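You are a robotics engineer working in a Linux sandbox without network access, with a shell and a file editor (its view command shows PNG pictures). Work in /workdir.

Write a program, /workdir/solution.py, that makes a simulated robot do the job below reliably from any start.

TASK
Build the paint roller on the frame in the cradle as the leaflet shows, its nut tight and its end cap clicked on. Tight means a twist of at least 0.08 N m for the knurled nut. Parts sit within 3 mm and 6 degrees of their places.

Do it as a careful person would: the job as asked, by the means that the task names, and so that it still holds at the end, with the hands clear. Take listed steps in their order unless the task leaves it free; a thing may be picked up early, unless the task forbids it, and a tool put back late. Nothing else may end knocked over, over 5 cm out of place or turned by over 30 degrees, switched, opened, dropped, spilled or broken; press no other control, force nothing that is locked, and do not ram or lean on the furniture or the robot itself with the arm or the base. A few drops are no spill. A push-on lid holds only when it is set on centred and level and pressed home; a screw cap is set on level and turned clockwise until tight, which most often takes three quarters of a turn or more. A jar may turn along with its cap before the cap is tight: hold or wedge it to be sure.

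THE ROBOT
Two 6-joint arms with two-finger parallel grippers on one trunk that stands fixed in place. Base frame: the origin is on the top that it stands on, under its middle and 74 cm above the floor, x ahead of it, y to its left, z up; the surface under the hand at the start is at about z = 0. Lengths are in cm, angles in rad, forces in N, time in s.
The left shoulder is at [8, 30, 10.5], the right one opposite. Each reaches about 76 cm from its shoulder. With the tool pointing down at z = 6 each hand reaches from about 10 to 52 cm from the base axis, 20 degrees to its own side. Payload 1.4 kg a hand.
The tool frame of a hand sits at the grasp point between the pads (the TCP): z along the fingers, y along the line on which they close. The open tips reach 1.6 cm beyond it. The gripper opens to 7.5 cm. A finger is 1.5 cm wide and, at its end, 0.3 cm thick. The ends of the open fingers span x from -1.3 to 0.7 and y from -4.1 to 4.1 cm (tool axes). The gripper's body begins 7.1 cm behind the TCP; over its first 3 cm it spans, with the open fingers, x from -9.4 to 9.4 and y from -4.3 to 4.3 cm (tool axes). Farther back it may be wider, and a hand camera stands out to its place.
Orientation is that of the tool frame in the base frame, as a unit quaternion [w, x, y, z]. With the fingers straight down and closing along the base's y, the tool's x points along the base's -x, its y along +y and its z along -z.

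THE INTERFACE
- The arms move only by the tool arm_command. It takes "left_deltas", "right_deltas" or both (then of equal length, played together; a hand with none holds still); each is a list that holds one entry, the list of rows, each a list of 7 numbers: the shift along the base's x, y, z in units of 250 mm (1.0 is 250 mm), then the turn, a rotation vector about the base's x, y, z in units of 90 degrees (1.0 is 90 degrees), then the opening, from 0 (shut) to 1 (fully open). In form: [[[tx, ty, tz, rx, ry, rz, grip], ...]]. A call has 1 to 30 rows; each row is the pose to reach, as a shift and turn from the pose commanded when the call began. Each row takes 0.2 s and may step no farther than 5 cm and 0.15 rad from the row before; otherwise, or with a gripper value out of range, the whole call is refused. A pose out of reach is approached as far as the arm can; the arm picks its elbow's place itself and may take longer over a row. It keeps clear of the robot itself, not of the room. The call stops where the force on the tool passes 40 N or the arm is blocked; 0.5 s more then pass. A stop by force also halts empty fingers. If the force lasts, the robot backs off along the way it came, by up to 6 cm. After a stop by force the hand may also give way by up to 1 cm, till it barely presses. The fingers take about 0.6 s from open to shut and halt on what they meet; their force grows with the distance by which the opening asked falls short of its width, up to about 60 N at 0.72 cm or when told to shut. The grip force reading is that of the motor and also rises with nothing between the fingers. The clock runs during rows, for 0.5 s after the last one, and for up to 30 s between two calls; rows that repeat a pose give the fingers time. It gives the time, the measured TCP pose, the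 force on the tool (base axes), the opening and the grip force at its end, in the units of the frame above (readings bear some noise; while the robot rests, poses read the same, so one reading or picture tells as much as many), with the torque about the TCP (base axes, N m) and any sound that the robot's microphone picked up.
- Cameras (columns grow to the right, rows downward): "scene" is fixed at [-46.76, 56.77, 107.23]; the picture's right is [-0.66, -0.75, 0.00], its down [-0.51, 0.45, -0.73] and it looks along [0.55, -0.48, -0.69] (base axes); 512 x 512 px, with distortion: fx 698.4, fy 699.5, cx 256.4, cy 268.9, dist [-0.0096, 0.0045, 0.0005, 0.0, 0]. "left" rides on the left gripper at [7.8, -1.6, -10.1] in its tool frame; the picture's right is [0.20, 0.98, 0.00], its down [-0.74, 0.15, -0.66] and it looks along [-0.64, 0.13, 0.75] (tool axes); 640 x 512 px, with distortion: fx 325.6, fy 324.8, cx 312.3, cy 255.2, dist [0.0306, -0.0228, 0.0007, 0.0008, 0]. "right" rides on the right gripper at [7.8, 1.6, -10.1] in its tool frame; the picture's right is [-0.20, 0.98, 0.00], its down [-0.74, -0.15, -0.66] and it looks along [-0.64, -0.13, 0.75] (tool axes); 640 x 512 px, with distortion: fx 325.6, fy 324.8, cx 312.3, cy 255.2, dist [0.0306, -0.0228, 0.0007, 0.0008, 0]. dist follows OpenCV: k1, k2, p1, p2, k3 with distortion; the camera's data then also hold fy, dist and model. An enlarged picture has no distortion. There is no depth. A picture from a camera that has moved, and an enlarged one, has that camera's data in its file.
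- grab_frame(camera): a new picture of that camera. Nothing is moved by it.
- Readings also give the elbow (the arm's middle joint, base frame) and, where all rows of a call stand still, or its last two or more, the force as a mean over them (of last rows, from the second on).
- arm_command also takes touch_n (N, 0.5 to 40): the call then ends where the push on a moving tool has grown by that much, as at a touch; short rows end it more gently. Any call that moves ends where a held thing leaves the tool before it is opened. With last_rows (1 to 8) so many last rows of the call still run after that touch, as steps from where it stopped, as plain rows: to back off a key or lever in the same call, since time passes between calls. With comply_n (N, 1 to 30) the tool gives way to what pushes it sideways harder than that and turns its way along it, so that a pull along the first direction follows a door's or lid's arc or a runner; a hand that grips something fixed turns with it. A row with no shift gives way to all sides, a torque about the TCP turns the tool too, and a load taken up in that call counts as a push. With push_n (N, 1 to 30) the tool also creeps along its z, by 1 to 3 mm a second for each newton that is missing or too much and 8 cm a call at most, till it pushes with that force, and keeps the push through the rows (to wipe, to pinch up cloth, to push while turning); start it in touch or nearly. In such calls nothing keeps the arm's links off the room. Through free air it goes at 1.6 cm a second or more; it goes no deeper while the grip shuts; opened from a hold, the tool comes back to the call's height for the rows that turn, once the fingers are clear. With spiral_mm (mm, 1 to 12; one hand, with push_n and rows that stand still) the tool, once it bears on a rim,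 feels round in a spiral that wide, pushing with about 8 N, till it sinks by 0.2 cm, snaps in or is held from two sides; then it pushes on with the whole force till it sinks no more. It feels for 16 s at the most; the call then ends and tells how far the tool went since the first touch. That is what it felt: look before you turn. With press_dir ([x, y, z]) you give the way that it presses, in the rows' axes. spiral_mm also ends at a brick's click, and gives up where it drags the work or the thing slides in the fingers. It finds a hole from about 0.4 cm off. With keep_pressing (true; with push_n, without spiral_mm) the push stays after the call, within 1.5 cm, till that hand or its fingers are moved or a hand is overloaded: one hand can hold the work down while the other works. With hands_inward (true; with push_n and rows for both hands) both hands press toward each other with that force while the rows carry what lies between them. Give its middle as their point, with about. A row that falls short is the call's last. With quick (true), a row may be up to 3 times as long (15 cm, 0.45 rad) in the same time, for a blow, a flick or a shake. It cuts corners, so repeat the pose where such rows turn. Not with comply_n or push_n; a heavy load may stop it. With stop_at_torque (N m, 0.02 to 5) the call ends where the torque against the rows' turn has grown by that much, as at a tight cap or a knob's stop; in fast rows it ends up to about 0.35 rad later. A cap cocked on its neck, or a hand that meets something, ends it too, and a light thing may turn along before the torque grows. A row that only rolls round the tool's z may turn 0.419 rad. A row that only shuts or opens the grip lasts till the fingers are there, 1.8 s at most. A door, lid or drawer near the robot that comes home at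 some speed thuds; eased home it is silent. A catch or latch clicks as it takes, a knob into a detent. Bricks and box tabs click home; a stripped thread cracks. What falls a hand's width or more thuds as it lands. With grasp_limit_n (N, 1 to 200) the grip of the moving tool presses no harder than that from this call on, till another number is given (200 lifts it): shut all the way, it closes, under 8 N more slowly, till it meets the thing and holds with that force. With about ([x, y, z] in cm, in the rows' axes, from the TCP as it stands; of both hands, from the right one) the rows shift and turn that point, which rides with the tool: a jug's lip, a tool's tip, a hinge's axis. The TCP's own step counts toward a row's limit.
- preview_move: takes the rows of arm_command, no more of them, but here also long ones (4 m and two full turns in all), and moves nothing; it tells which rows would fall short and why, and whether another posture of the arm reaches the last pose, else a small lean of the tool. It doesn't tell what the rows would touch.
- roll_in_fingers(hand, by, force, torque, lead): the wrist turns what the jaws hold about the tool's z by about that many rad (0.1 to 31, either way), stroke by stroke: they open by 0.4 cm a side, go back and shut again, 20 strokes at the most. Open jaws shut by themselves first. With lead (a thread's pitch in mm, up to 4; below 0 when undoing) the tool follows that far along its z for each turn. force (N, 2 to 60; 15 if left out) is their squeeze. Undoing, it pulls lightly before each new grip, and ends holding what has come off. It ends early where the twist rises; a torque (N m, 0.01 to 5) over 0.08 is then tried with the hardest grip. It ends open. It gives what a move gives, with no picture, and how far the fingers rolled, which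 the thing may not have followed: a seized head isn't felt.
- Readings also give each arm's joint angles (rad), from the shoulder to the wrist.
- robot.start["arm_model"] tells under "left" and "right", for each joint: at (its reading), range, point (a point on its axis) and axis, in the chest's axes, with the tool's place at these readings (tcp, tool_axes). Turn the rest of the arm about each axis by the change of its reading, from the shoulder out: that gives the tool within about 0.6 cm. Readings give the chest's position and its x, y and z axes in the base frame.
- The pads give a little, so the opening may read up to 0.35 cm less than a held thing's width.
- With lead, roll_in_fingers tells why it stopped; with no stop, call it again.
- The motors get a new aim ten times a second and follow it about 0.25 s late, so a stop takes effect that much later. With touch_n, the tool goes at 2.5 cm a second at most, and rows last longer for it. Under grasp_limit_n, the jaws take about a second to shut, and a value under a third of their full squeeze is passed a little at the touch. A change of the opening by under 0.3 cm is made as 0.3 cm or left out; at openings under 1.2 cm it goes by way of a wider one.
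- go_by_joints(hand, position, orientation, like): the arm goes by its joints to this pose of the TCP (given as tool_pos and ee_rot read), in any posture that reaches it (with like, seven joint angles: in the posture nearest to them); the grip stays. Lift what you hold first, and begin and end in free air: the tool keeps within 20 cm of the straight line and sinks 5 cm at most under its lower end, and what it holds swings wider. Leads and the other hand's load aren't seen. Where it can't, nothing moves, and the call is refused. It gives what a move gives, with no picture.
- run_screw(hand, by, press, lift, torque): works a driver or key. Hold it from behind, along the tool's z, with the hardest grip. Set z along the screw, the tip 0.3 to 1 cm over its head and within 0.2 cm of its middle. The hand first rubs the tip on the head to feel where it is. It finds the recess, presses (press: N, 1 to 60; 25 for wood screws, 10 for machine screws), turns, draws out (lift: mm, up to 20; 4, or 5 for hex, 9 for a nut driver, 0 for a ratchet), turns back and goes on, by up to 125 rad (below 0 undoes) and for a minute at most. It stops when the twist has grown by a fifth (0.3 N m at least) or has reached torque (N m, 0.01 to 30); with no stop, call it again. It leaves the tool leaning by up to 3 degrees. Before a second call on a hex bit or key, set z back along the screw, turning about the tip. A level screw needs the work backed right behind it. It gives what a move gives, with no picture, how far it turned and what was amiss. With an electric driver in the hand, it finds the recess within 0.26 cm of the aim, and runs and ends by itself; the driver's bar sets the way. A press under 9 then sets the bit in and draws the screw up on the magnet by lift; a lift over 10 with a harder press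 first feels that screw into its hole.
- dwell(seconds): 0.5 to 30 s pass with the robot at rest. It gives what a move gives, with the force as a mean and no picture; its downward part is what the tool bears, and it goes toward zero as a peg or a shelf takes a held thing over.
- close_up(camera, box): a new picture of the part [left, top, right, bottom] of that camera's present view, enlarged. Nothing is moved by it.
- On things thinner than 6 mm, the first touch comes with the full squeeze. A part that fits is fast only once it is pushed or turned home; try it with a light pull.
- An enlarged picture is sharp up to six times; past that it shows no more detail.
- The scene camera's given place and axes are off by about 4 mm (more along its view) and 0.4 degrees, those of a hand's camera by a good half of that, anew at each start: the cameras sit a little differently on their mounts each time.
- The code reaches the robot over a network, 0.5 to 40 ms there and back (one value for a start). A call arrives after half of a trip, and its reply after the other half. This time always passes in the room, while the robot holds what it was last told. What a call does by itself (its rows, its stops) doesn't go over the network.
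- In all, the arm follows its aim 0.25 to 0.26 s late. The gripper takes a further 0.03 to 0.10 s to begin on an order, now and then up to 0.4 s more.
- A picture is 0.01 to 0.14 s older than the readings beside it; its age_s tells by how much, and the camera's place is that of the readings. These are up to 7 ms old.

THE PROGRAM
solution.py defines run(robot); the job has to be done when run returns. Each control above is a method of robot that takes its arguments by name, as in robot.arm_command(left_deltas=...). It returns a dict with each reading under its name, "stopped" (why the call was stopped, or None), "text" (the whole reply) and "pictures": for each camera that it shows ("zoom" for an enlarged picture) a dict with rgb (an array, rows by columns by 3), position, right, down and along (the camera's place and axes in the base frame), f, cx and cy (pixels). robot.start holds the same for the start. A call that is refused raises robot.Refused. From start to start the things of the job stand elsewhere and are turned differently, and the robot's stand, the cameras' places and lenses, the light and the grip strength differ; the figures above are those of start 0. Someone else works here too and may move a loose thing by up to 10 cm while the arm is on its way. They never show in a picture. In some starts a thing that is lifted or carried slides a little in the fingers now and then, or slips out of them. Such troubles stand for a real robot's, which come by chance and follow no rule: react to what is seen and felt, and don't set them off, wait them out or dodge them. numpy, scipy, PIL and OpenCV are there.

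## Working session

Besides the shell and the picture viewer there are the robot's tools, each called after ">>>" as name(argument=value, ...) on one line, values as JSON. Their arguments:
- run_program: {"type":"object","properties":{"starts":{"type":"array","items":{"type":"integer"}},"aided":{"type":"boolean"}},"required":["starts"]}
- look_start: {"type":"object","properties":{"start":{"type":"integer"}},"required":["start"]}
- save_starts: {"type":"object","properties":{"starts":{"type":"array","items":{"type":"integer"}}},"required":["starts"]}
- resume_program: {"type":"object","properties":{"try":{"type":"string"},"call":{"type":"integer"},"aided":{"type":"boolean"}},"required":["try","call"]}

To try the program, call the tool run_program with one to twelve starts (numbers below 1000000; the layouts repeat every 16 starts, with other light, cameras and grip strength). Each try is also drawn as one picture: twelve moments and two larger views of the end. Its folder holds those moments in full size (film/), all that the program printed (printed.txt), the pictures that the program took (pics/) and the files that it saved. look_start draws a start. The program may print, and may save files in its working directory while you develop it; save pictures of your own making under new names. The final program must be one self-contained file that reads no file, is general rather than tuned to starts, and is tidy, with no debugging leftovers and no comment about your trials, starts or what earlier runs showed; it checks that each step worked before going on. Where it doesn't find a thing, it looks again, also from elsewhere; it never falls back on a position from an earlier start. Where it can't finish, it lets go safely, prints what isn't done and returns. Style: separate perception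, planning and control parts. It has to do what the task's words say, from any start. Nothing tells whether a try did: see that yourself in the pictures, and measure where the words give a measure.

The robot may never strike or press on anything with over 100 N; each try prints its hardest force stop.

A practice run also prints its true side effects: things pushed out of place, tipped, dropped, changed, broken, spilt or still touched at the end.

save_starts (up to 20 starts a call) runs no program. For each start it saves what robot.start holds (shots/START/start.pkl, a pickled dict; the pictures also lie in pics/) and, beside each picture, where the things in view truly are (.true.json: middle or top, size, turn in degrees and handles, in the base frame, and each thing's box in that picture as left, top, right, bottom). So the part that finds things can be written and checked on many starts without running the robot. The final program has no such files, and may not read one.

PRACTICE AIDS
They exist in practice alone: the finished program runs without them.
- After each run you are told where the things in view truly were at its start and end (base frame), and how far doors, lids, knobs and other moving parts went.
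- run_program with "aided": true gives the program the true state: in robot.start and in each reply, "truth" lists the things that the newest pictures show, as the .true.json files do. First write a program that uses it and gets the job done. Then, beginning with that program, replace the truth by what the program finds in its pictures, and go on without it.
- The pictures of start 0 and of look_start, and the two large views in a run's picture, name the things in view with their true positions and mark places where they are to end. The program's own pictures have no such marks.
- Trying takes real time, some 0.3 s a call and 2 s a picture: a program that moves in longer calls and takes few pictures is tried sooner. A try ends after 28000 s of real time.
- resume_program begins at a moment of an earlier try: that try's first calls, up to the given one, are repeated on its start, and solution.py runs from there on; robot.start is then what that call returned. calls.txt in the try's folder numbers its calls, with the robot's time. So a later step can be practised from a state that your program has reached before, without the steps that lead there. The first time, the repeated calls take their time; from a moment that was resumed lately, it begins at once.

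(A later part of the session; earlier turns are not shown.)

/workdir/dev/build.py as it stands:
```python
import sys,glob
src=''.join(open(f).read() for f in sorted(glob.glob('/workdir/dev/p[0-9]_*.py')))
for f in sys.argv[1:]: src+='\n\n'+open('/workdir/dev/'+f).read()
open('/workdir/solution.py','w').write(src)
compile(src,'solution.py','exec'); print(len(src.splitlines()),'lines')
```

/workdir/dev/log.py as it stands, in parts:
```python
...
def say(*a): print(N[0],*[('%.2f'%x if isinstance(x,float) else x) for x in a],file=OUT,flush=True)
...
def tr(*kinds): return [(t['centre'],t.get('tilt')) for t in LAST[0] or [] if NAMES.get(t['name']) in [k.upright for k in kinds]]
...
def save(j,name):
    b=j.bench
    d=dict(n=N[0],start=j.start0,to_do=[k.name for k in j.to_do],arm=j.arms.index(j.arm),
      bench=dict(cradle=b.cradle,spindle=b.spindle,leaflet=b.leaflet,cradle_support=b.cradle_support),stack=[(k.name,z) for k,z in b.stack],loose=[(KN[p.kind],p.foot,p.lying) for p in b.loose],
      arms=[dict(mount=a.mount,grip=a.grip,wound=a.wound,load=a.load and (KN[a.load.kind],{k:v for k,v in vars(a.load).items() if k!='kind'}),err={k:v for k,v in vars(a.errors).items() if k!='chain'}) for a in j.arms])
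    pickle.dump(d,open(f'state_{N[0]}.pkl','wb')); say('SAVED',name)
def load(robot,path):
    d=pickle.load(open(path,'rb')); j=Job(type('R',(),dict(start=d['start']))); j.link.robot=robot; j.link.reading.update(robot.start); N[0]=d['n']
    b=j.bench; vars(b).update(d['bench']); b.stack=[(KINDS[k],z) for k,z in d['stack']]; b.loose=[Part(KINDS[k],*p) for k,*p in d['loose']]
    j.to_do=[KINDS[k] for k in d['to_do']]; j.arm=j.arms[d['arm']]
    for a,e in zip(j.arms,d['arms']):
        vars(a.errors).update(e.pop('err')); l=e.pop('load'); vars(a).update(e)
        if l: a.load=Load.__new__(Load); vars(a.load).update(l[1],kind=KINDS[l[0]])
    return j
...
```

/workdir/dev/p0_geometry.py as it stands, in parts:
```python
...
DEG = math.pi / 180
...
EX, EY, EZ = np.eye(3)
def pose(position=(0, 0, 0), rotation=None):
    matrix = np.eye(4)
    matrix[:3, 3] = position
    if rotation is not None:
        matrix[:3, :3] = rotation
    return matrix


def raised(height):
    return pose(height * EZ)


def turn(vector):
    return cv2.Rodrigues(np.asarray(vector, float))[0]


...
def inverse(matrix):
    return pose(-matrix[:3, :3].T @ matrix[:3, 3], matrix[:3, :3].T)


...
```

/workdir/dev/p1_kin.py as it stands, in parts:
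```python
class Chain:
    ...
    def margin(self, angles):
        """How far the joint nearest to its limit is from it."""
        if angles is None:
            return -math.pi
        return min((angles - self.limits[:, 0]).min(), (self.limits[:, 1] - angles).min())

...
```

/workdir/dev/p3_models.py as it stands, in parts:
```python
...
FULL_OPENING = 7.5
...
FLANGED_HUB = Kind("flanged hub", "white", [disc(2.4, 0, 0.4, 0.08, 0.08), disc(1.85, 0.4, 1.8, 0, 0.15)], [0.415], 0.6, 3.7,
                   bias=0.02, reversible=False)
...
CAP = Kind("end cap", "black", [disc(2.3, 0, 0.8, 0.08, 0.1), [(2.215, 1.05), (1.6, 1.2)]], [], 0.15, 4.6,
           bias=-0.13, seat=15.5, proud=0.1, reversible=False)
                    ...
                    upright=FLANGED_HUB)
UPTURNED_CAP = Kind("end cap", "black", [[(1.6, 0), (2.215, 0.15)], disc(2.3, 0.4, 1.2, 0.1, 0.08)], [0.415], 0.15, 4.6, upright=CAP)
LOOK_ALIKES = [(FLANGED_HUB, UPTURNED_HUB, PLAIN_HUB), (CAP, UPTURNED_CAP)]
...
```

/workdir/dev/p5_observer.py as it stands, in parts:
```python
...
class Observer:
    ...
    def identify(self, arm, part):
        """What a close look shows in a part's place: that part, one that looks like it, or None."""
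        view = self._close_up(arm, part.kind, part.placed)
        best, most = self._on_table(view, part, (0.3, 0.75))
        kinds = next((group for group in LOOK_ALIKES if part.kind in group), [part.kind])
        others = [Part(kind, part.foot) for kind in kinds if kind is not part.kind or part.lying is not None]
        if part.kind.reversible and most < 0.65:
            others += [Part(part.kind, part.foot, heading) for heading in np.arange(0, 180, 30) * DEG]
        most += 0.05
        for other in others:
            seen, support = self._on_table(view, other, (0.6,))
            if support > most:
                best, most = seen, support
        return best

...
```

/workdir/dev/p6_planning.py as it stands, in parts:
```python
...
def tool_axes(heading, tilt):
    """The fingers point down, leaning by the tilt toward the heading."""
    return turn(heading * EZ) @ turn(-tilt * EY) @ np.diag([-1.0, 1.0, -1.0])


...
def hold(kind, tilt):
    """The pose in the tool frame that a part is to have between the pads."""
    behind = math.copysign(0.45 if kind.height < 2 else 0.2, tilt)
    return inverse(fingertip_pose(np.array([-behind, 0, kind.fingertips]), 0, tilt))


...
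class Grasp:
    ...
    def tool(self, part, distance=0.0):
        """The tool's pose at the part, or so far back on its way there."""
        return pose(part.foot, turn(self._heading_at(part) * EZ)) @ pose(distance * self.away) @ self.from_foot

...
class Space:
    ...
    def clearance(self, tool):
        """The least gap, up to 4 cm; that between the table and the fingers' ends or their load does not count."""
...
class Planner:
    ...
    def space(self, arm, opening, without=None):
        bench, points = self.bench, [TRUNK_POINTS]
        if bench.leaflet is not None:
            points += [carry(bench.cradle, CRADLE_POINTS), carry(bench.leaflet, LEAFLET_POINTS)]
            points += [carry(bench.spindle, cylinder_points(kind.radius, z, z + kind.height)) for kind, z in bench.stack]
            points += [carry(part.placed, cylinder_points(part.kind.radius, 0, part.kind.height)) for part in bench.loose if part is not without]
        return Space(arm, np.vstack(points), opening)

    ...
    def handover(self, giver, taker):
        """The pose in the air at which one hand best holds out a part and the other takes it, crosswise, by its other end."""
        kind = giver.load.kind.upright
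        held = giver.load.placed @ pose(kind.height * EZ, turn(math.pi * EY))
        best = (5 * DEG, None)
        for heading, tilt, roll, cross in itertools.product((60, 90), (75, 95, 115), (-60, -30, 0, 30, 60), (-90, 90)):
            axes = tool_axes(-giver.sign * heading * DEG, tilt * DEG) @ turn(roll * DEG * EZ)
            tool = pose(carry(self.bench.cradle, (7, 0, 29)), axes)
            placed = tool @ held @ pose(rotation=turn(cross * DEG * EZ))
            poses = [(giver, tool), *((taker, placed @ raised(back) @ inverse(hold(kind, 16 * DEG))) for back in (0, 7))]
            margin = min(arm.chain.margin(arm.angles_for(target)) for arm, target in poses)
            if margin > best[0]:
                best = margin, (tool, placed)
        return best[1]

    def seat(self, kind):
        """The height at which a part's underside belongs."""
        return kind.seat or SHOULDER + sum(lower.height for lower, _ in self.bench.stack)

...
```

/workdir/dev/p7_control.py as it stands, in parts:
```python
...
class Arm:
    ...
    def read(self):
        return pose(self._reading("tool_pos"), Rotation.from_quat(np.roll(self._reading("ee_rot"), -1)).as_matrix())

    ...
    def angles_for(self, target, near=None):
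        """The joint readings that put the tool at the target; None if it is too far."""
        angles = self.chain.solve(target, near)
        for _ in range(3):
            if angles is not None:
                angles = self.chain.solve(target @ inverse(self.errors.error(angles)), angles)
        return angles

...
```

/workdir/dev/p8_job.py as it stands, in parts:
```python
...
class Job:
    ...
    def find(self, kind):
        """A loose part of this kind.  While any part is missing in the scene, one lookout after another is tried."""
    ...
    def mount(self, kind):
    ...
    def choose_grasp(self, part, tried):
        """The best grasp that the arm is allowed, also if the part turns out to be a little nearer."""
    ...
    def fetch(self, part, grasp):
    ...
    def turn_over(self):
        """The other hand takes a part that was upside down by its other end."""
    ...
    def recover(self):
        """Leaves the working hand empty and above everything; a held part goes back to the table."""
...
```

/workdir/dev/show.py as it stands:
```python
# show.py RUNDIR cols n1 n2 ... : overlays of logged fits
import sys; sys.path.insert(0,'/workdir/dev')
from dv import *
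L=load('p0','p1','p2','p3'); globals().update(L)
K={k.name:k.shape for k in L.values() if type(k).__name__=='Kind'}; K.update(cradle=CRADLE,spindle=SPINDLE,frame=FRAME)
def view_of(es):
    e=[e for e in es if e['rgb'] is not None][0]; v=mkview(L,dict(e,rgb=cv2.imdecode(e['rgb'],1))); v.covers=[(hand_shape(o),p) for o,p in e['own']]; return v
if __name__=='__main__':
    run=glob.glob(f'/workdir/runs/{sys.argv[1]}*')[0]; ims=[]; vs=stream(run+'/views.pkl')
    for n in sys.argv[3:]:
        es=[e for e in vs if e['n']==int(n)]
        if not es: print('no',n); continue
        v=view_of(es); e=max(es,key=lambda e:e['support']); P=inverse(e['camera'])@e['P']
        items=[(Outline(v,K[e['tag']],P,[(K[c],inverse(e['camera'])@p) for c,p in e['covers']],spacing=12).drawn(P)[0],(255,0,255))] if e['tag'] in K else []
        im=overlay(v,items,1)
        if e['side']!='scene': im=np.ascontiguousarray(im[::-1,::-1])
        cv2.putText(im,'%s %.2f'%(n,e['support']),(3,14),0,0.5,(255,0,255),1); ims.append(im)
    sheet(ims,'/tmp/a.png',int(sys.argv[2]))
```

```bash
cd /workdir && cat > dev/m18.py <<'E'
import sys; sys.path.insert(0,'/workdir/dev')
from dv import *
import os; os.chdir('/tmp')
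src=''.join(open(f).read() for f in sorted(glob.glob('/workdir/dev/p[0-9]_*.py')))+open('/workdir/dev/log.py').read()
exec(compile(src,'lib','exec'))
j=load(type('R',(),dict(start={})),'/workdir/runs/029_start13/state_150.pkl')
giver,taker=j.arms[::-1]; kind=CAP; R=[]
for gt in (16,31):
  R=[]
  held=hold(UPTURNED_CAP,gt*DEG)@pose(kind.height*EZ,turn(math.pi*EY))
  for x,y,heading,tilt,roll,cross in itertools.product((30,38),(-6,0,6),(50,70,90),(75,90,105),(-90,-60,-30,0,30,60,90),(-90,90)):
    axes=tool_axes(-giver.sign*heading*DEG,tilt*DEG)@turn(roll*DEG*EZ); tool=pose((x,y,29),axes)
    placed=tool@held@pose(rotation=turn(cross*DEG*EZ))
    poses=[(giver,tool),*((taker,placed@raised(back)@inverse(hold(kind,16*DEG))) for back in (0,7))]
    m=[arm.chain.margin(arm.angles_for(t))/DEG for arm,t in poses]; R.append((round(min(m)),x,y,heading,tilt,roll,cross,np.round(m).tolist()))
  for r in sorted(R)[::-1][:14]: print(gt,r)
print(giver.chain.limits/DEG)
E
time python3 dev/m18.py
```

```text
16 (20, 30, 0, 90, 90, 90, 90, [22.0, 27.0, 20.0])
16 (17, 38, -6, 70, 105, 30, -90, [20.0, 17.0, 17.0])
16 (16, 38, 0, 70, 105, 60, -90, [22.0, 16.0, 20.0])
16 (15, 38, 6, 90, 105, 30, -90, [19.0, 15.0, 18.0])
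16 (14, 38, 0, 90, 90, 90, 90, [17.0, 24.0, 14.0])
16 (14, 30, -6, 70, 105, 30, -90, [26.0, 14.0, 20.0])
16 (13, 30, 6, 90, 105, 30, -90, [21.0, 13.0, 16.0])
16 (13, 30, 0, 90, 105, -30, -90, [18.0, 26.0, 13.0])
16 (11, 30, 0, 70, 105, 30, -90, [31.0, 20.0, 11.0])
16 (11, 30, -6, 90, 90, 90, 90, [11.0, 34.0, 24.0])
16 (10, 38, 0, 70, 105, 30, -90, [27.0, 18.0, 10.0])
16 (9, 38, 0, 90, 105, -30, -90, [9.0, 22.0, 11.0])
16 (9, 38, -6, 90, 90, 90, 90, [9.0, 29.0, 25.0])
16 (9, 30, 0, 90, 105, 30, -90, [12.0, 9.0, 14.0])
31 (26, 30, -6, 70, 90, 90, 90, [26.0, 30.0, 27.0])
31 (22, 38, 6, 90, 90, 90, 90, [25.0, 30.0, 22.0])
31 (18, 38, -6, 70, 90, 90, 90, [26.0, 26.0, 18.0])
31 (17, 38, 0, 90, 90, 90, 90, [17.0, 34.0, 25.0])
31 (17, 30, 0, 90, 90, 90, 90, [22.0, 24.0, 17.0])
31 (14, 30, 6, 90, 90, 90, 90, [26.0, 20.0, 14.0])
31 (13, 30, 0, 70, 90, 90, 90, [26.0, 26.0, 13.0])
31 (12, 30, 6, 90, 105, 60, 90, [17.0, 20.0, 12.0])
31 (11, 30, -6, 90, 90, 90, 90, [11.0, 31.0, 21.0])
31 (9, 38, 0, 50, 105, 60, -90, [30.0, 14.0, 9.0])
31 (9, 38, -6, 90, 90, 90, 90, [9.0, 35.0, 30.0])
31 (9, 30, -6, 70, 105, 60, 90, [21.0, 23.0, 9.0])
31 (8, 30, 0, 50, 105, 60, -90, [25.0, 8.0, 10.0])
31 (8, 30, -6, 50, 105, 90, 90, [17.0, 19.0, 8.0])
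[[-148.  173.]
 [ -88.  118.]
 [   2.  175.]
 [ -88.   88.]
 [   2.  178.]
 [-118.  118.]]
real	0m27.532s
user	0m27.058s
sys	0m0.120s
```

```bash
cd /workdir && python3 dev/show.py 029_start13 3 107 111 113 && ls runs/029_start13/film | head -20
```

```text
00_0s.png
01_11s.png
02_33s.png
03_55s.png
04_78s.png
05_89s.png
06_111s.png
07_131s.png
08_156s.png
09_176s.png
10_208s.png
11_231s.png
```

View /workdir/runs/029_start13/film.png

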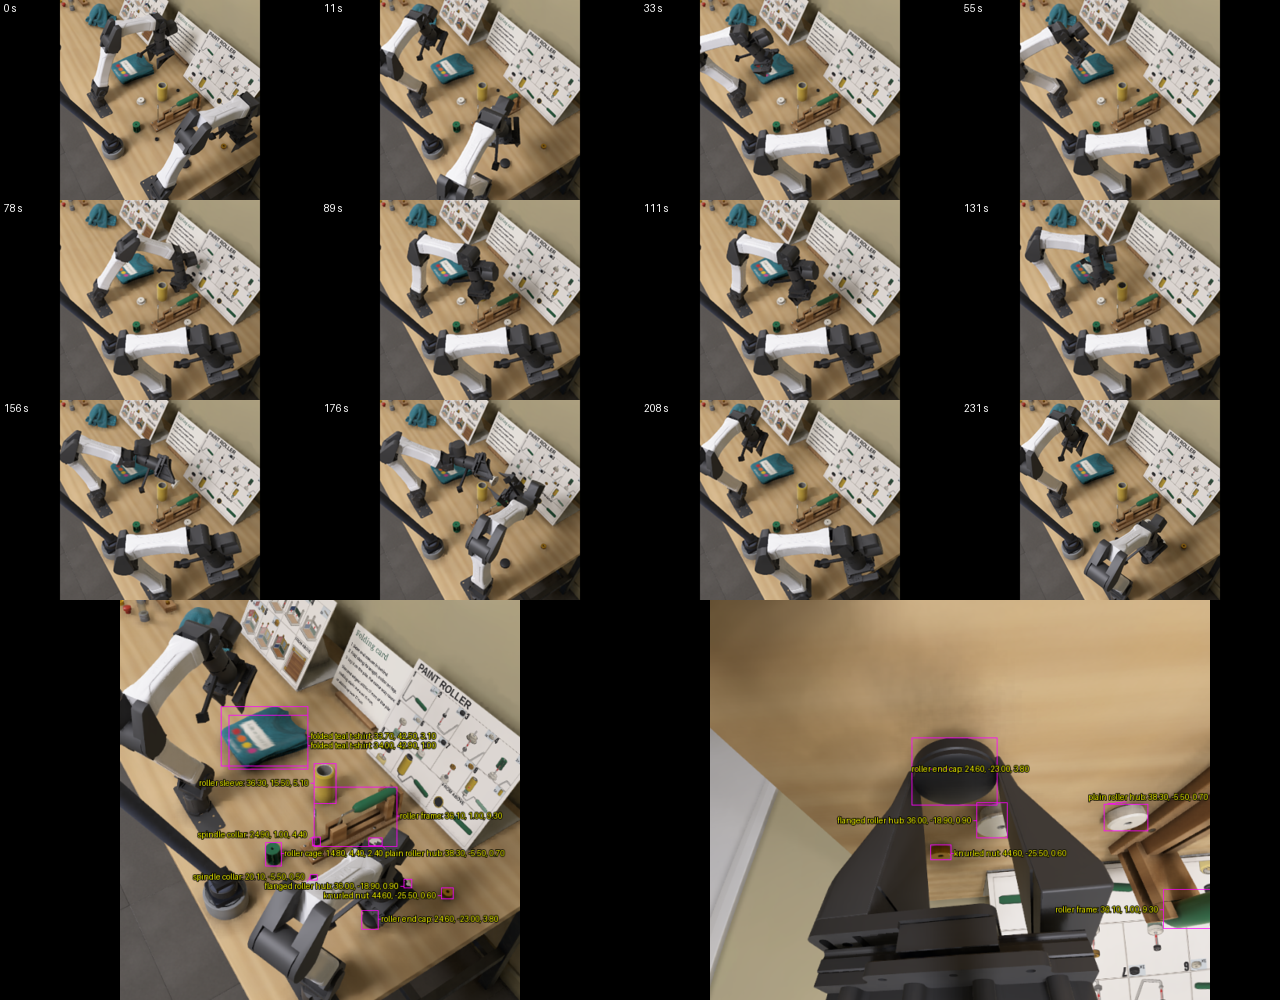

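```bash
cd /workdir && python3 - <<'E'
p='dev/p6_planning.py'; s=open(p).read()
a=s.index("        best = (5 * DEG, None)"); b=s.index("    def seat(")
s=s[:a]+'''        best, spaces = (5 * DEG, None), {arm: self.space(arm, FULL_OPENING) for arm in self.arms}
        for x, y, heading, tilt, roll, cross in itertools.product((26, 32), (-5, 0, 5), (70, 90), (90, 105), range(-90, 91, 30), (-90, 90)):
            tool = pose((x, y, 30), tool_axes(-giver.sign * heading * DEG, tilt * DEG) @ turn(roll * DEG * EZ))
            placed = tool @ held @ pose(rotation=turn(cross * DEG * EZ))
            poses = [(giver, tool), *((taker, placed @ raised(back) @ inverse(hold(kind, 16 * DEG))) for back in (0, 7))]
            margin = min(arm.chain.margin(arm.angles_for(target)) for arm, target in poses)
            if margin > best[0] and all(spaces[arm].clearance(target) > 2 for arm, target in poses):
                best = margin, (tool, placed)
        return best[1]

'''+s[b:]
open(p,'w').write(s)
E
cat > dev/r.py <<'E'
def run(robot):
    j=load(robot,'/workdir/runs/029_start13/state_150.pkl')
    try:
        CAP.upright=UPTURNED_CAP
        try: j.turn_over()
        finally: CAP.upright=CAP
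        j.recover(); say('FLIPPED',tr(CAP)); j.bench.loose[-1].kind=CAP
        save(j,'cap flipped')
        j.mount(FLANGED_HUB); say('MOUNTED',tr(FLANGED_HUB)); j.bench.stack.append((FLANGED_HUB,j.planner.seat(FLANGED_HUB))); j.to_do.pop(0); j.recover(); save(j,'hub on')
        part=j.find(CAP); g=j.choose_grasp(part,[]); j.fetch(part,g)
    except Exception as e: print('stopped',e); say(traceback.format_exc())
E
python3 dev/build.py log.py r.py; tail -2 runs/029_start13/calls.txt | cut -c1-100
```

```text
1901 lines
149 230.6 s arm_command
150 230.6 s close_up
```

>>> resume_program(try="029_start13", call=150, aided=true)

```text
start 13: the program ran to its end; ended at 469 s after 141 calls; force stops 0; side effects: none; picture: runs/030_start13/film.png
truly, at the start (base frame, cm): spindle collar middle [46.6, 15.3, 0.5], turned -147.0 degrees; spindle collar middle [20.1, -5.5, 0.5], turned -41.0 degrees; flanged roller hub middle [25.4, 19.2, 0.9], turned -96.0 degrees; roller cage middle [14.8, 4.4, 2.4], turned 102.0 degrees; roller sleeve middle [36.3, 15.5, 5.1], turned -39.0 degrees; knurled nut middle [44.6, -25.5, 0.6], turned 133.0 degrees; roller end cap middle [24.3, -23.1, 0.6], turned 112.0 degrees; folded teal t-shirt middle [33.7, 42.5, 3.1], turned -89.0 degrees; folded teal t-shirt middle [34.0, 42.9, 1.0], turned -91.0 degrees; roller frame middle [36.2, 1.0, 9.3], turned 0.0 degrees; leaflet middle [65.5, 2.4, 13.3], turned -89.0 degrees
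truly, at the end (base frame, cm): flanged roller hub middle [25.0, 1.1, 5.8], turned -87.0 degrees; roller cage middle [14.8, 4.4, 2.4], turned 102.0 degrees; plain roller hub middle [38.3, -5.5, 0.7], turned -57.0 degrees; roller sleeve middle [36.3, 15.5, 5.1], turned -39.0 degrees; knurled nut middle [44.6, -25.5, 0.6], turned 133.0 degrees; roller end cap middle [25.7, 23.4, 0.6], turned -30.0 degrees; folded teal t-shirt middle [33.7, 42.5, 3.1], turned -89.0 degrees; folded teal t-shirt middle [34.0, 42.9, 1.0], turned -91.0 degrees; roller frame middle [36.2, 1.0, 9.3], turned 0.0 degrees; leaflet middle [65.5, 2.4, 13.3], turned -89.0 degrees
Trying to mount the flanged hub: it is not as it seemed to be.
stopped it is not as it seemed to be
```

```bash
cd /workdir && cut -c1-170 runs/030_start13/out.txt | grep -v "fit cradle\|PREVIEW\| rel \|spindle" | tail -80
```

```text
200    fit plain hub 0.16 [-0.53 -0.3   0.01] [-0.01  0.03 -0.  ]
200   foot up hub [ 35.62 -18.39   0.19] None F 0.90
204    fit up hub 0.94 [0.21 0.25 0.03] [-0.36 -0.09 -0.  ]
204    fit up hub 0.94 [0.21 0.25 0.02] [-0.35 -0.1  -0.  ]
204   foot up hub [ 35.83 -18.14   0.21] None F 0.40
206    fit up hub 0.91 [-0.03  0.01 -0.01] [-0.39 -0.18 -0.  ]
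206    fit up hub 0.91 [-0.03  0.01 -0.01] [-0.39 -0.17 -0.  ]
206   foot up hub [ 35.8  -18.13   0.2 ] None F 1.50
209    fit up hub 0.96 [-0.05  0.02  0.14] [-0.17 -0.16 -0.  ]
209    fit up hub 0.96 [-0.05  0.02  0.14] [-0.16 -0.16 -0.  ]
209 fetched right 4.68 [0.52 0.02 2.16] [-0.31  0.   -0.95]
209 SAVED turn
212  go right [32.02 -0.03 30.16] miss 0.17 margin 20.27
213    fit up hub 0.83 [ 0.01 -0.   -0.01] [0.08 0.17 0.  ]
213    fit up hub 0.82 [ 0.01 -0.   -0.01] [0.08 0.17 0.  ]
217  go left [29.13  9.32 29.68] miss 0.10 margin 23.00
218    fit flanged hub 0.79 [ 0.25  0.22 -0.77] [ 1.33 -0.72 -0.  ]
218   offered [2.23 0.22 9.88] F [-0.4  0.4  1.5] [([31.6, 0.3, 30.0], 91)]
220    fit flanged hub 0.80 [-0.03 -0.04 -0.05] [-0.07 -0.07 -0.  ]
220   offered [1.42 0.12 5.13] F [-1.3  2.  -0.7] [([31.6, 0.3, 30.0], 91)]
222    fit flanged hub 0.79 [ 0.03 -0.   -0.02] [ 0.06 -0.04  0.  ]
222   offered [0.78 0.07 3.31] F [-1.2  1.  -1.4] [([31.6, 0.3, 30.0], 91)]
224    fit flanged hub 0.78 [-0.   -0.03 -0.01] [-0.   -0.07 -0.  ]
224   offered [ 0.23 -0.06  2.36] F [-2.   2.7 -0.7] [([31.6, 0.3, 30.0], 91)]
226  release F [-0.6 -0.1 -0.8] M 0.00
231  go right [ 22.93 -38.99  20.91] miss 0.11 margin 13.02
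232    fit flanged hub 0.82 [-0.38 -0.    0.06] [-0.05  0.42 -0.  ]
232    fit flanged hub 0.82 [-0.38 -0.    0.06] [-0.06  0.43 -0.  ]
232 SETDOWN
236  go left [26.39 13.64  4.34] miss 0.45 margin 40.88
238  release F [ 0.   1.  10.5] M -0.05
242  go left [23.03 39.31 20.92] miss 0.32 margin 11.55
244 fetch flanged hub [25.87 13.92] None [([25.8, 13.3, 0.9], 0)] left aside -38 tilt 16
248  go left [26.2  14.02  5.54] miss 0.40 margin 38.75
250    fit flanged hub 0.87 [-0.01  0.03  0.16] [ 0.45  0.19 -0.  ]
250    fit flanged hub 0.87 [-0.01  0.03  0.16] [ 0.45  0.19 -0.  ]
250    fit up hub 0.70 [-0.02  0.04 -1.19] [-0.08  0.04 -0.  ]
250    fit plain hub 0.73 [-0.04  0.1   0.67] [-0.39 -0.1   0.  ]
250   foot flanged hub [25.86 14.1   0.16] None F 1.10
253    fit flanged hub 0.87 [ 0.09 -0.18 -0.02] [ 0.52 -0.    0.  ]
253    fit flanged hub 0.87 [ 0.09 -0.18 -0.02] [ 0.51 -0.    0.  ]
253   foot flanged hub [25.95 13.93  0.14] None F 0.80
255    fit flanged hub 0.84 [ 0.01  0.   -0.03] [ 0.59 -0.08 -0.  ]
255    fit flanged hub 0.84 [ 0.01  0.   -0.03] [ 0.59 -0.08  0.  ]
255   foot flanged hub [25.96 13.93  0.1 ] None F 1.30
258    fit flanged hub 0.85 [ 0.1  -0.01  0.18] [ 0.1   0.43 -0.  ]
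258    fit flanged hub 0.85 [ 0.1  -0.01  0.18] [ 0.1   0.43 -0.  ]
258 fetched left 3.56 [ 0.37 -0.01  2.18] [-0.28 -0.   -0.96]
258 SAVED thread
260  go left [24.83  2.13 21.31] miss 0.40 margin 5.45
263    fit flanged hub 0.86 [ 0.01  0.   -0.01] [ 0.   -0.07  0.  ]
263    fit flanged hub 0.86 [ 0.01  0.   -0.01] [ 0.   -0.07 -0.  ]
270    fit flanged hub 0.87 [-0. -0.  0.] [ 0.01  0.03 -0.  ]
270    fit flanged hub 0.87 [-0. -0.  0.] [ 0.01  0.03 -0.  ]
270 THREADED
273  release F [ 0.  -0.8  0.6] M 0.02
279  go left [22.93  5.   20.01] miss 0.16 margin 16.51
282    fit flanged hub 0.84 [-0.21  0.27  0.  ] [-0.1  -0.04 -0.  ]
282 ON flanged hub 0.00 [([25.0, 1.1, 5.8], 1)]
282 MOUNTED [([25.0, 1.1, 5.8], 1)]
282 SAVED hub on
284  go left [22.92 38.78 20.75] miss 0.34 margin 12.24
286 fetch end cap [25.97 24.14] None [([25.7, 23.4, 0.6], 180)] left aside 38 tilt 16
289  go left [25.6  23.79  5.04] miss 0.34 margin 37.24
291    fit end cap 0.47 [-0.4   0.08  0.23] [ 0.26  0.02 -0.  ]
291    fit end cap 0.47 [-0.48  0.01  0.34] [0.18 0.38 0.  ]
291    fit up cap 0.80 [-0.48  0.02  0.17] [0.62 0.68 0.  ]
291   foot up cap [25.42 24.11  0.17] None F 1.40
291 !! fetch it is not as it seemed to be
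291 Traceback (most recent call last):
  File "solution.py", line 1900, in run
    part=j.find(CAP); g=j.choose_grasp(part,[]); j.fetch(part,g)
                                                 ~~~~~~~^^^^^^^^
  File "solution.py", line 1822, in g
    try: r=f(self,*a,**k)
           ~^^^^^^^^^^^^^
  File "solution.py", line 1600, in fetch
    raise Setback("it is not as it seemed to be")
<run_path>.Setback: it is not as it seemed to be
```

```bash
cd /workdir; python3 dev/show.py 030_start13 3 291 200 218
```

```text
(no output)
```

View /tmp/a.png

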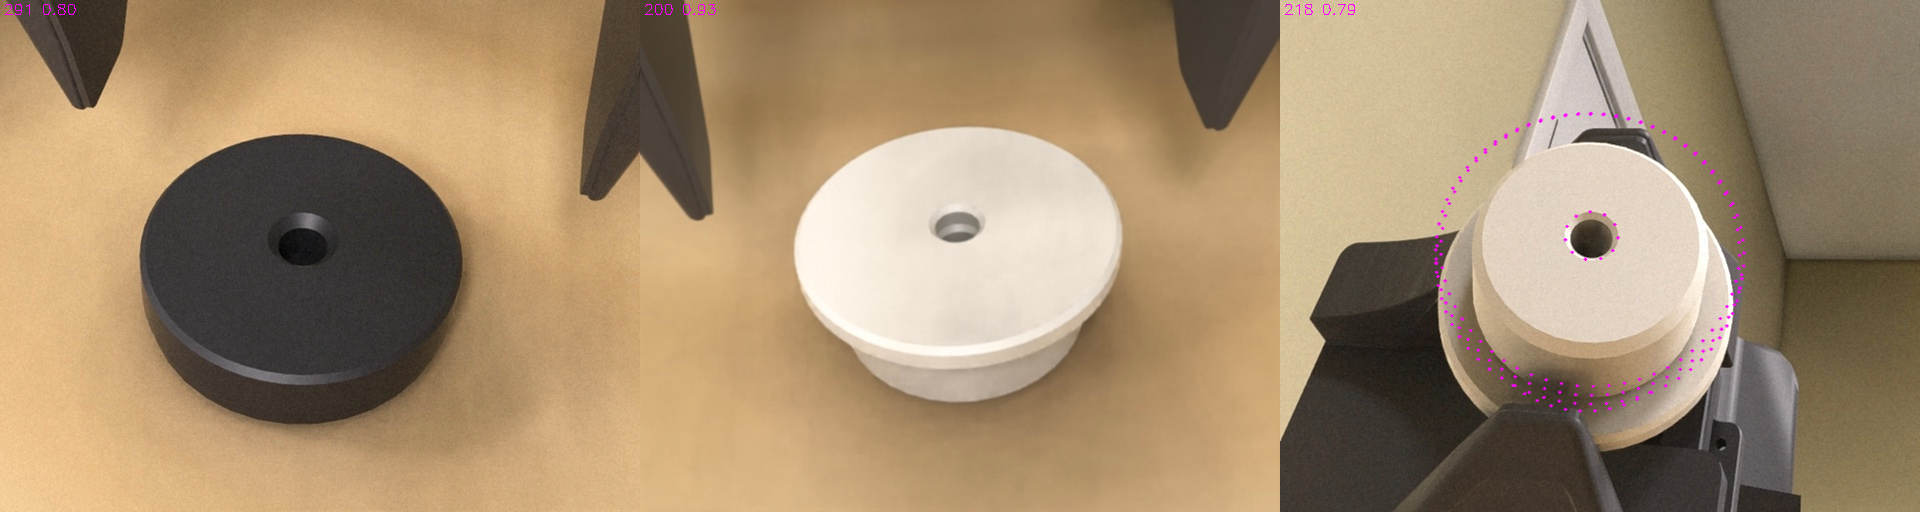

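```bash
cd /workdir && sed -i 's/disc(2.3, 0.4, 1.2, 0.1, 0.08)\], \[0.415\]/disc(2.3, 0.4, 1.2, 0.1, 0.08)], [0.48]/' dev/p3_models.py && sed -i 's/most += 0.05/most += 0.08/' dev/p5_observer.py && python3 dev/build.py log.py && cat > dev/sum.sh <<'E'
#!/bin/bash
# sum.sh PREFIX : troubles of a batch
for d in /workdir/runs/$1_*; do echo "== $(basename $d) $(tail -1 $d/out.txt)"; grep -E '!!|STOP|SHORT|missing|HEARD|SETDOWN' $d/out.txt | grep -v "STOP.*\(torque\|twist\)\|HEARD snap" | cut -c1-${2:-130} | awk '{k=$2$3$4$5; if(k!=p) print; p=k}' | head -${3:-14}; done
E
chmod +x dev/sum.sh
```

```text
1888 lines
```

>>> run_program(starts=[24,25,26,27,32,35,37], aided=true)

```text
start 24: the program ran to its end; ended at 967 s after 530 calls; force stops 0; side effects: none; picture: runs/031_start24/film.png
truly, at the start (base frame, cm): spindle collar middle [27.4, -13.8, 0.5], turned 172.0 degrees; spindle collar middle [17.3, 2.8, 0.5], turned -174.0 degrees; flanged roller hub middle [28.7, 13.3, 0.9], turned -68.0 degrees; roller cage middle [20.4, -11.8, 2.4], turned -100.0 degrees; plain roller hub middle [45.6, 10.2, 0.7], turned -165.0 degrees; roller sleeve middle [41.5, 23.3, 5.1], turned -80.0 degrees; knurled nut middle [13.4, -12.0, 0.6], turned 11.0 degrees; roller end cap middle [29.2, -30.0, 0.6], turned 99.0 degrees; folded teal t-shirt middle [33.7, 42.5, 3.1], turned -89.0 degrees; folded teal t-shirt middle [34.0, 42.9, 1.0], turned -91.0 degrees; roller frame middle [36.2, 1.0, 9.3], turned 0.0 degrees; leaflet middle [62.0, -2.4, 13.3], turned -94.0 degrees
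truly, at the end (base frame, cm): flanged roller hub middle [25.0, 1.1, 5.7], turned -102.0 degrees; roller sleeve middle [25.1, 1.2, 10.3], turned -125.0 degrees; knurled nut middle [24.9, 1.3, 14.5], turned 9.0 degrees; roller end cap middle [24.9, 1.3, 16.1], turned 158.0 degrees; folded teal t-shirt middle [33.7, 42.5, 3.1], turned -89.0 degrees; folded teal t-shirt middle [34.0, 42.9, 1.0], turned -91.0 degrees; roller frame middle [36.2, 1.0, 9.3], turned -1.0 degrees
Trying to mount the collar: it has been moved.
The paint roller is built.

start 25: the program ran to its end; ended at 971 s after 516 calls; force stops 0; side effects: none; picture: runs/031_start25/film.png
truly, at the start (base frame, cm): spindle collar middle [18.4, -1.5, 0.5], turned -121.0 degrees; spindle collar middle [39.4, -7.1, 0.5], turned 90.0 degrees; flanged roller hub middle [36.4, 18.2, 0.9], turned 93.0 degrees; roller cage middle [15.4, 9.5, 2.4], turned -89.0 degrees; plain roller hub middle [24.6, 15.1, 0.7], turned 35.0 degrees; roller sleeve middle [27.9, 25.7, 5.1], turned 65.0 degrees; knurled nut middle [36.7, -15.9, 0.6], turned 46.0 degrees; roller end cap middle [9.0, -5.5, 0.6], turned -175.0 degrees; folded teal t-shirt middle [33.7, 42.5, 3.1], turned -89.0 degrees; folded teal t-shirt middle [34.0, 42.9, 1.0], turned -91.0 degrees; roller frame middle [36.2, 1.0, 9.3], turned 0.0 degrees; leaflet middle [63.8, 1.1, 13.3], turned -89.0 degrees
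truly, at the end (base frame, cm): flanged roller hub middle [24.9, 0.9, 5.7], turned 44.0 degrees; roller sleeve middle [25.0, 0.9, 10.3], turned 21.0 degrees; roller end cap middle [24.8, 0.8, 16.1], turned -155.0 degrees; folded teal t-shirt middle [33.7, 42.5, 3.1], turned -89.0 degrees; folded teal t-shirt middle [34.0, 42.9, 1.0], turned -91.0 degrees; roller frame middle [36.1, 1.0, 9.3], turned 0.0 degrees
Trying to mount the end cap: the fingers missed it.
The paint roller is built.

start 26: the program ran to its end; ended at 1023 s after 589 calls; force stops 0; side effects: none; picture: runs/031_start26/film.png
truly, at the start (base frame, cm): spindle collar middle [47.6, 18.1, 0.5], turned -155.0 degrees; spindle collar middle [36.7, -10.8, 0.5], turned 10.0 degrees; flanged roller hub middle [32.8, 14.3, 0.9], turned -68.0 degrees; roller cage middle [20.8, 14.2, 2.4], turned 108.0 degrees; plain roller hub middle [25.2, -19.9, 0.7], turned 33.0 degrees; roller sleeve middle [11.6, 8.5, 5.1], turned 107.0 degrees; knurled nut middle [39.2, -6.2, 0.6], turned -10.0 degrees; roller end cap middle [13.1, -1.2, 0.6], turned -151.0 degrees; folded teal t-shirt middle [33.7, 42.5, 3.1], turned -89.0 degrees; folded teal t-shirt middle [34.0, 42.9, 1.0], turned -91.0 degrees; roller frame middle [36.2, 1.0, 9.3], turned 0.0 degrees; leaflet middle [61.7, -0.1, 13.3], turned -88.0 degrees
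truly, at the end (base frame, cm): flanged roller hub middle [24.9, 1.1, 5.7], turned -93.0 degrees; roller sleeve middle [24.9, 1.2, 10.3], turned 125.0 degrees; knurled nut middle [24.8, 1.3, 14.5], turned 48.0 degrees; roller end cap middle [24.8, 1.3, 16.1], turned -177.0 degrees; folded teal t-shirt middle [33.7, 42.5, 3.1], turned -89.0 degrees; folded teal t-shirt middle [34.0, 42.9, 1.0], turned -91.0 degrees; roller frame middle [36.1, 1.0, 9.3], turned -1.0 degrees
The paint roller is built.

start 27: the program ran to its end; ended at 963 s after 517 calls; force stops 0; side effects: none; picture: runs/031_start27/film.png
truly, at the start (base frame, cm): spindle collar middle [23.9, 17.2, 0.5], turned 154.0 degrees; spindle collar middle [36.9, -6.1, 0.5], turned -124.0 degrees; flanged roller hub middle [35.6, 17.4, 0.9], turned -84.0 degrees; roller cage middle [9.7, 0.8, 2.4], turned -134.0 degrees; plain roller hub middle [22.7, -15.8, 0.7], turned -95.0 degrees; roller sleeve middle [45.4, 16.1, 5.1], turned 138.0 degrees; knurled nut middle [30.7, -7.8, 0.6], turned -108.0 degrees; roller end cap middle [43.7, -18.3, 0.6], turned 104.0 degrees; folded teal t-shirt middle [33.7, 42.5, 3.1], turned -89.0 degrees; folded teal t-shirt middle [34.0, 42.9, 1.0], turned -91.0 degrees; roller frame middle [36.2, 1.0, 9.3], turned 0.0 degrees; leaflet middle [63.1, 5.3, 13.3], turned -86.0 degrees
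truly, at the end (base frame, cm): roller sleeve middle [24.9, 1.2, 10.3], turned 101.0 degrees; knurled nut middle [24.9, 1.1, 14.5], turned -55.0 degrees; roller end cap middle [24.9, 1.1, 16.1], turned 145.0 degrees; folded teal t-shirt middle [33.7, 42.5, 3.1], turned -89.0 degrees; folded teal t-shirt middle [34.0, 42.9, 1.0], turned -91.0 degrees; roller frame middle [36.1, 1.0, 9.3], turned 0.0 degrees
The paint roller is built.

start 32: the program ran to its end; ended at 1032 s after 564 calls; force stops 0; side effects: none; picture: runs/031_start32/film.png
truly, at the start (base frame, cm): spindle collar middle [19.7, 16.4, 0.5], turned 11.0 degrees; spindle collar middle [36.9, 7.0, 0.5], turned 168.0 degrees; flanged roller hub middle [41.7, -11.3, 0.9], turned -9.0 degrees; roller cage middle [9.2, 3.6, 2.4], turned -167.0 degrees; plain roller hub middle [9.5, -8.4, 0.7], turned 111.0 degrees; roller sleeve middle [26.9, 20.6, 5.1], turned -8.0 degrees; knurled nut middle [20.1, 9.8, 0.6], turned -65.0 degrees; roller end cap middle [24.4, -11.2, 0.6], turned -60.0 degrees; folded teal t-shirt middle [33.7, 42.5, 3.1], turned -89.0 degrees; folded teal t-shirt middle [34.0, 42.9, 1.0], turned -91.0 degrees; roller frame middle [36.2, 1.0, 9.3], turned 0.0 degrees; leaflet middle [64.0, 3.4, 13.3], turned -87.0 degrees
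truly, at the end (base frame, cm): flanged roller hub middle [25.0, 1.0, 5.7], turned 38.0 degrees; roller sleeve middle [24.9, 1.1, 10.3], turned -40.0 degrees; knurled nut middle [24.9, 1.3, 14.5], turned -123.0 degrees; roller end cap middle [24.9, 1.3, 16.1], turned -19.0 degrees; folded teal t-shirt middle [33.7, 42.5, 3.1], turned -89.0 degrees; folded teal t-shirt middle [34.0, 42.9, 1.0], turned -91.0 degrees; roller frame middle [36.2, 1.0, 9.3], turned -1.0 degrees
Trying to mount the collar: it has been moved.
The paint roller is built.

start 35: the program ran to its end; ended at 1143 s after 712 calls; force stops 0; side effects: none; picture: runs/031_start35/film.png
truly, at the start (base frame, cm): spindle collar middle [17.2, -17.7, 0.5], turned -145.0 degrees; spindle collar middle [35.8, -27.3, 0.5], turned 156.0 degrees; flanged roller hub middle [34.6, 12.5, 0.9], turned 170.0 degrees; roller cage middle [26.7, 10.8, 2.4], turned 108.0 degrees; plain roller hub middle [13.4, -7.9, 0.7], turned 57.0 degrees; roller sleeve middle [14.6, 11.2, 5.1], turned -55.0 degrees; knurled nut middle [43.1, -6.7, 0.6], turned -145.0 degrees; roller end cap middle [33.0, -17.1, 0.6], turned -171.0 degrees; folded teal t-shirt middle [33.7, 42.5, 3.1], turned -89.0 degrees; folded teal t-shirt middle [34.0, 42.9, 1.0], turned -91.0 degrees; roller frame middle [36.2, 1.0, 9.3], turned 0.0 degrees; leaflet middle [61.8, -4.5, 13.3], turned -85.0 degrees
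truly, at the end (base frame, cm): flanged roller hub middle [24.8, 1.1, 5.7], turned 122.0 degrees; roller sleeve middle [24.8, 1.1, 10.3], turned -54.0 degrees; knurled nut middle [24.8, 1.0, 14.5], turned -78.0 degrees; roller end cap middle [24.8, 1.0, 16.1], turned -138.0 degrees; folded teal t-shirt middle [33.7, 42.5, 3.1], turned -89.0 degrees; folded teal t-shirt middle [34.0, 42.9, 1.0], turned -91.0 degrees; roller frame middle [36.0, 1.0, 9.3], turned 0.0 degrees
The paint roller is built.

start 37: the program ran to its end; ended at 1064 s after 609 calls; force stops 0; side effects: none; picture: runs/031_start37/film.png
truly, at the start (base frame, cm): spindle collar middle [35.6, 21.5, 0.5], turned 178.0 degrees; spindle collar middle [25.4, -14.9, 0.5], turned 24.0 degrees; flanged roller hub middle [14.3, 5.1, 0.9], turned 94.0 degrees; roller cage middle [38.0, -8.1, 2.4], turned -126.0 degrees; plain roller hub middle [41.8, 8.6, 0.7], turned 79.0 degrees; roller sleeve middle [23.4, 25.0, 5.1], turned -125.0 degrees; knurled nut middle [23.1, 15.0, 0.6], turned -136.0 degrees; roller end cap middle [41.1, -23.6, 0.6], turned -142.0 degrees; folded teal t-shirt middle [33.7, 42.5, 3.1], turned -89.0 degrees; folded teal t-shirt middle [34.0, 42.9, 1.0], turned -91.0 degrees; roller frame middle [36.2, 1.0, 9.3], turned 0.0 degrees; leaflet middle [64.3, 2.0, 13.3], turned -95.0 degrees
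truly, at the end (base frame, cm): flanged roller hub middle [24.9, 1.1, 5.7], turned -112.0 degrees; roller sleeve middle [24.8, 1.1, 10.3], turned 180.0 degrees; knurled nut middle [24.9, 1.1, 14.5], turned -136.0 degrees; roller end cap middle [24.9, 1.1, 16.1], turned -94.0 degrees; folded teal t-shirt middle [33.7, 42.5, 3.1], turned -89.0 degrees; folded teal t-shirt middle [34.0, 42.9, 1.0], turned -91.0 degrees; roller frame middle [36.2, 1.0, 9.3], turned 0.0 degrees
Trying to mount the flanged hub: the arm was stopped on its way.
The paint roller is built.
```

```bash
cd /workdir && dev/sum.sh 031
```

```text
== 031_start24 530 END cpu 165
51 !! fetch it has been moved
== 031_start25 516 END cpu 174
450   SHORT ["right hand out of reach, approached as far as the arm can: row 7 (row 7: the arm would meet the robot's body; short 
458 !! fetch the fingers missed it
== 031_start26 589 END cpu 173
251   missing ['nut'] col(47.7,17.8) sle(12.0,8.2) end(13.4,-1.4)
== 031_start27 517 END cpu 161
== 031_start32 564 END cpu 187
50   missing ['collar'] col(43.2,9.4) fla(42.1,-10.4) cag(9.9,4.5) pla(10.1,-7.4) nut(20.8,10.7) sle(27.7,21.4) end(25.1,-10.1)
50 !! fetch it has been moved
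55   missing ['collar'] col(43.3,9.5) fla(42.1,-10.3) cag(9.9,4.4) pla(10.1,-7.4) end(25.0,-10.1) nut(20.8,10.7) sle(27.7,21.4)
== 031_start35 712 END cpu 170
== 031_start37 609 END cpu 193
100   HEARD thud
100   STOP stopped in row 12 (left hand): the held thing left the tool; the commanded pose is now the
100 !! go the arm was stopped on its way
100 !! thread the arm was stopped on its way
```

```bash
cd /workdir; mkdir -p old/v4 && cp dev/p*.py dev/log.py old/v4/; awk '$1>=425 && $1<=475' runs/031_start25/out.txt | grep -v "  fit" | cut -c1-190; for s in 35 26 24; do echo; grep "=====" runs/031_start$s/out.txt | cut -d' ' -f1,3,4 | tr '\n' ';'; grep -c PREVIEW runs/031_start$s/out.txt; done
```

```text
428  go left [22.3   4.5  20.03] miss 0.13 margin 19.99
430   spindle [-0.09  0.05 16.4 ]
431 ON sleeve 0.35 [([25.0, 1.0, 10.3], 1)]
431 ===== end cap cpu 141
431 SAVED end cap
434  go left [22.99 38.94 20.96] miss 0.10 margin 14.75
436   PREVIEW left hand would fall short: row 1, 2, 3, 4 (row 1: the arm would meet the robot's body; short by 11.7 cm and 0.14 rad; a
437   PREVIEW right hand would fall short: row 1, 2, 3, 4 (row 1: the arm would meet the robot's body; short by 20.4 cm and 1.466 rad;
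438   PREVIEW right hand would fall short: row 1, 2, 3, 4 (row 1: the arm would meet the robot's body; short by 21.0 cm and 1.518 rad;
439   PREVIEW right hand would fall short: row 1, 2, 3, 4 (row 1: the arm would meet the robot's body; short by 21.6 cm and 1.484 rad;
440   PREVIEW left hand would fall short: row 1, 2, 3, 4 (row 1: the arm would meet the robot's body; short by 11.7 cm and 0.105 rad; 
441   PREVIEW right hand would fall short: row 1, 2, 3, 4 (row 1: the arm would meet the robot's body; short by 19.8 cm and 1.484 rad;
442   PREVIEW right hand would fall short: row 1, 2, 3, 4 (row 1: the arm would meet the robot's body; short by 19.3 cm and 1.431 rad;
443 fetch end cap [ 8.54 -5.49] None [([9.0, -5.5, 0.6], 0)] right aside -15 tilt 16
446  go right [ 8.72 -6.33  4.91] miss 0.49 margin 45.33
448   foot end cap [ 8.36 -5.81  0.09] None F 0.90
450   SHORT ["right hand out of reach, approached as far as the arm can: row 7 (row 7: the arm would meet the robot's body; short by 0.5 cm and 0.0 rad)"]
451   foot end cap [ 8.28 -5.52  0.1 ] None F 1.80
452   SHORT ["right hand out of reach, approached as far as the arm can: row 2 (row 2: the arm would meet the robot's body; short by 0.5 cm and 0.017 rad)"]
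453   foot end cap [ 8.29 -5.52  0.1 ] None F 0.90
454   SHORT ["right hand out of reach, approached as far as the arm can: row 2 (row 2: the arm would meet the robot's body; short by 0.5 cm and 0.017 rad)"]
455   foot end cap [ 8.28 -5.52  0.11] None F 0.90
456   SHORT ["right hand out of reach, approached as far as the arm can: row 2 (row 2: the arm would meet the robot's body; short by 0.5 cm and 0.017 rad)"]
457   foot end cap [ 8.29 -5.52  0.11] None F 0.10
457  release F [ 0.4 -0.4  0.1] M -0.01
458 !! fetch the fingers missed it
461  go right [ 23.19 -39.14  21.13] miss 0.27 margin 15.68
463   PREVIEW left hand would fall short: row 1, 2, 3, 4 (row 1: the arm would meet the robot's body; short by 11.6 cm and 0.14 rad; a
464   PREVIEW right hand would fall short: row 1, 2, 3, 4 (row 1: the arm would meet the robot's body; short by 20.0 cm and 1.431 rad;
465   PREVIEW right hand would fall short: row 1, 2, 3, 4 (row 1: the arm would meet the robot's body; short by 20.7 cm and 1.484 rad;
466   PREVIEW right hand would fall short: row 1, 2, 3, 4 (row 1: the arm would meet the robot's body; short by 21.1 cm and 1.449 rad;
467   PREVIEW right hand would fall short: row 1, 2, 3, 4 (row 1: joint 4 at its end (1 is at the shoulder); short by 33.3 cm and 2.49
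468 fetch end cap [ 8.36 -5.81] None [([9.0, -5.5, 0.6], 0)] left aside 8 tilt 16
472  go left [ 8.38 -5.5   4.88] miss 0.11 margin 45.15
474   foot end cap [ 8.39 -5.48  0.43] None F 0.60

40 collar cpu;95 flanged hub;134 cage cpu;174 plain hub;213 collar cpu;255 nut cpu;294 tighten;621 sleeve cpu;664 end cap;697 click;7

40 collar cpu;120 flanged hub;164 cage cpu;206 plain hub;243 collar cpu;279 nut cpu;315 tighten;486 sleeve cpu;530 end cap;573 click;0

42 collar cpu;94 flanged hub;143 cage cpu;184 plain hub;232 collar cpu;271 nut cpu;311 tighten;422 sleeve cpu;467 end cap;513 click;1
```

```bash
cd /workdir && awk '$1>=84 && $1<=130' runs/031_start37/out.txt | grep -v "  fit\|spindle" | cut -c1-170 | head -30
```

```text
85 fetch flanged hub [14.53  4.92] None [([14.3, 5.1, 0.9], 0)] left aside 0 tilt 16
88  go left [14.24  4.91  5.62] miss 0.34 margin 43.24
90   foot flanged hub [14.94  5.09  0.23] None F 1.70
93   foot flanged hub [14.92  4.84  0.15] None F 1.90
95   foot flanged hub [14.9   4.8   0.16] None F 1.80
98 fetched left 3.59 [0.32 0.01 2.18] [-0.28  0.   -0.96]
98 SAVED thread
100   HEARD thud
100   STOP stopped in row 12 (left hand): the held thing left the tool; the commanded pose is now the
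100 !! go the arm was stopped on its way
100 !! thread the arm was stopped on its way
100  release F [ 0.1  0.1 -1.2] M 0.00
104  go left [22.99  4.77 19.91] miss 0.49 margin 16.97
107 ON flanged hub None [([11.6, -0.2, 0.9], 0)]
110  go left [24.99  4.94 19.88] miss 0.23 margin 15.59
113 ON flanged hub None [([11.6, -0.2, 0.9], 0)]
115  go left [21.95  3.53 19.88] miss 0.39 margin 14.87
118 ON flanged hub None [([11.6, -0.2, 0.9], 0)]
120  go left [23.21 39.03 21.12] miss 0.25 margin 14.01
122 fetch flanged hub [11.71 -0.42] None [([11.6, -0.2, 0.9], 0)] right aside 22 tilt 18
126  go right [11.65 -0.87  5.54] miss 0.21 margin 42.66
128   foot flanged hub [11.92 -0.36  0.37] None F 0.50
```

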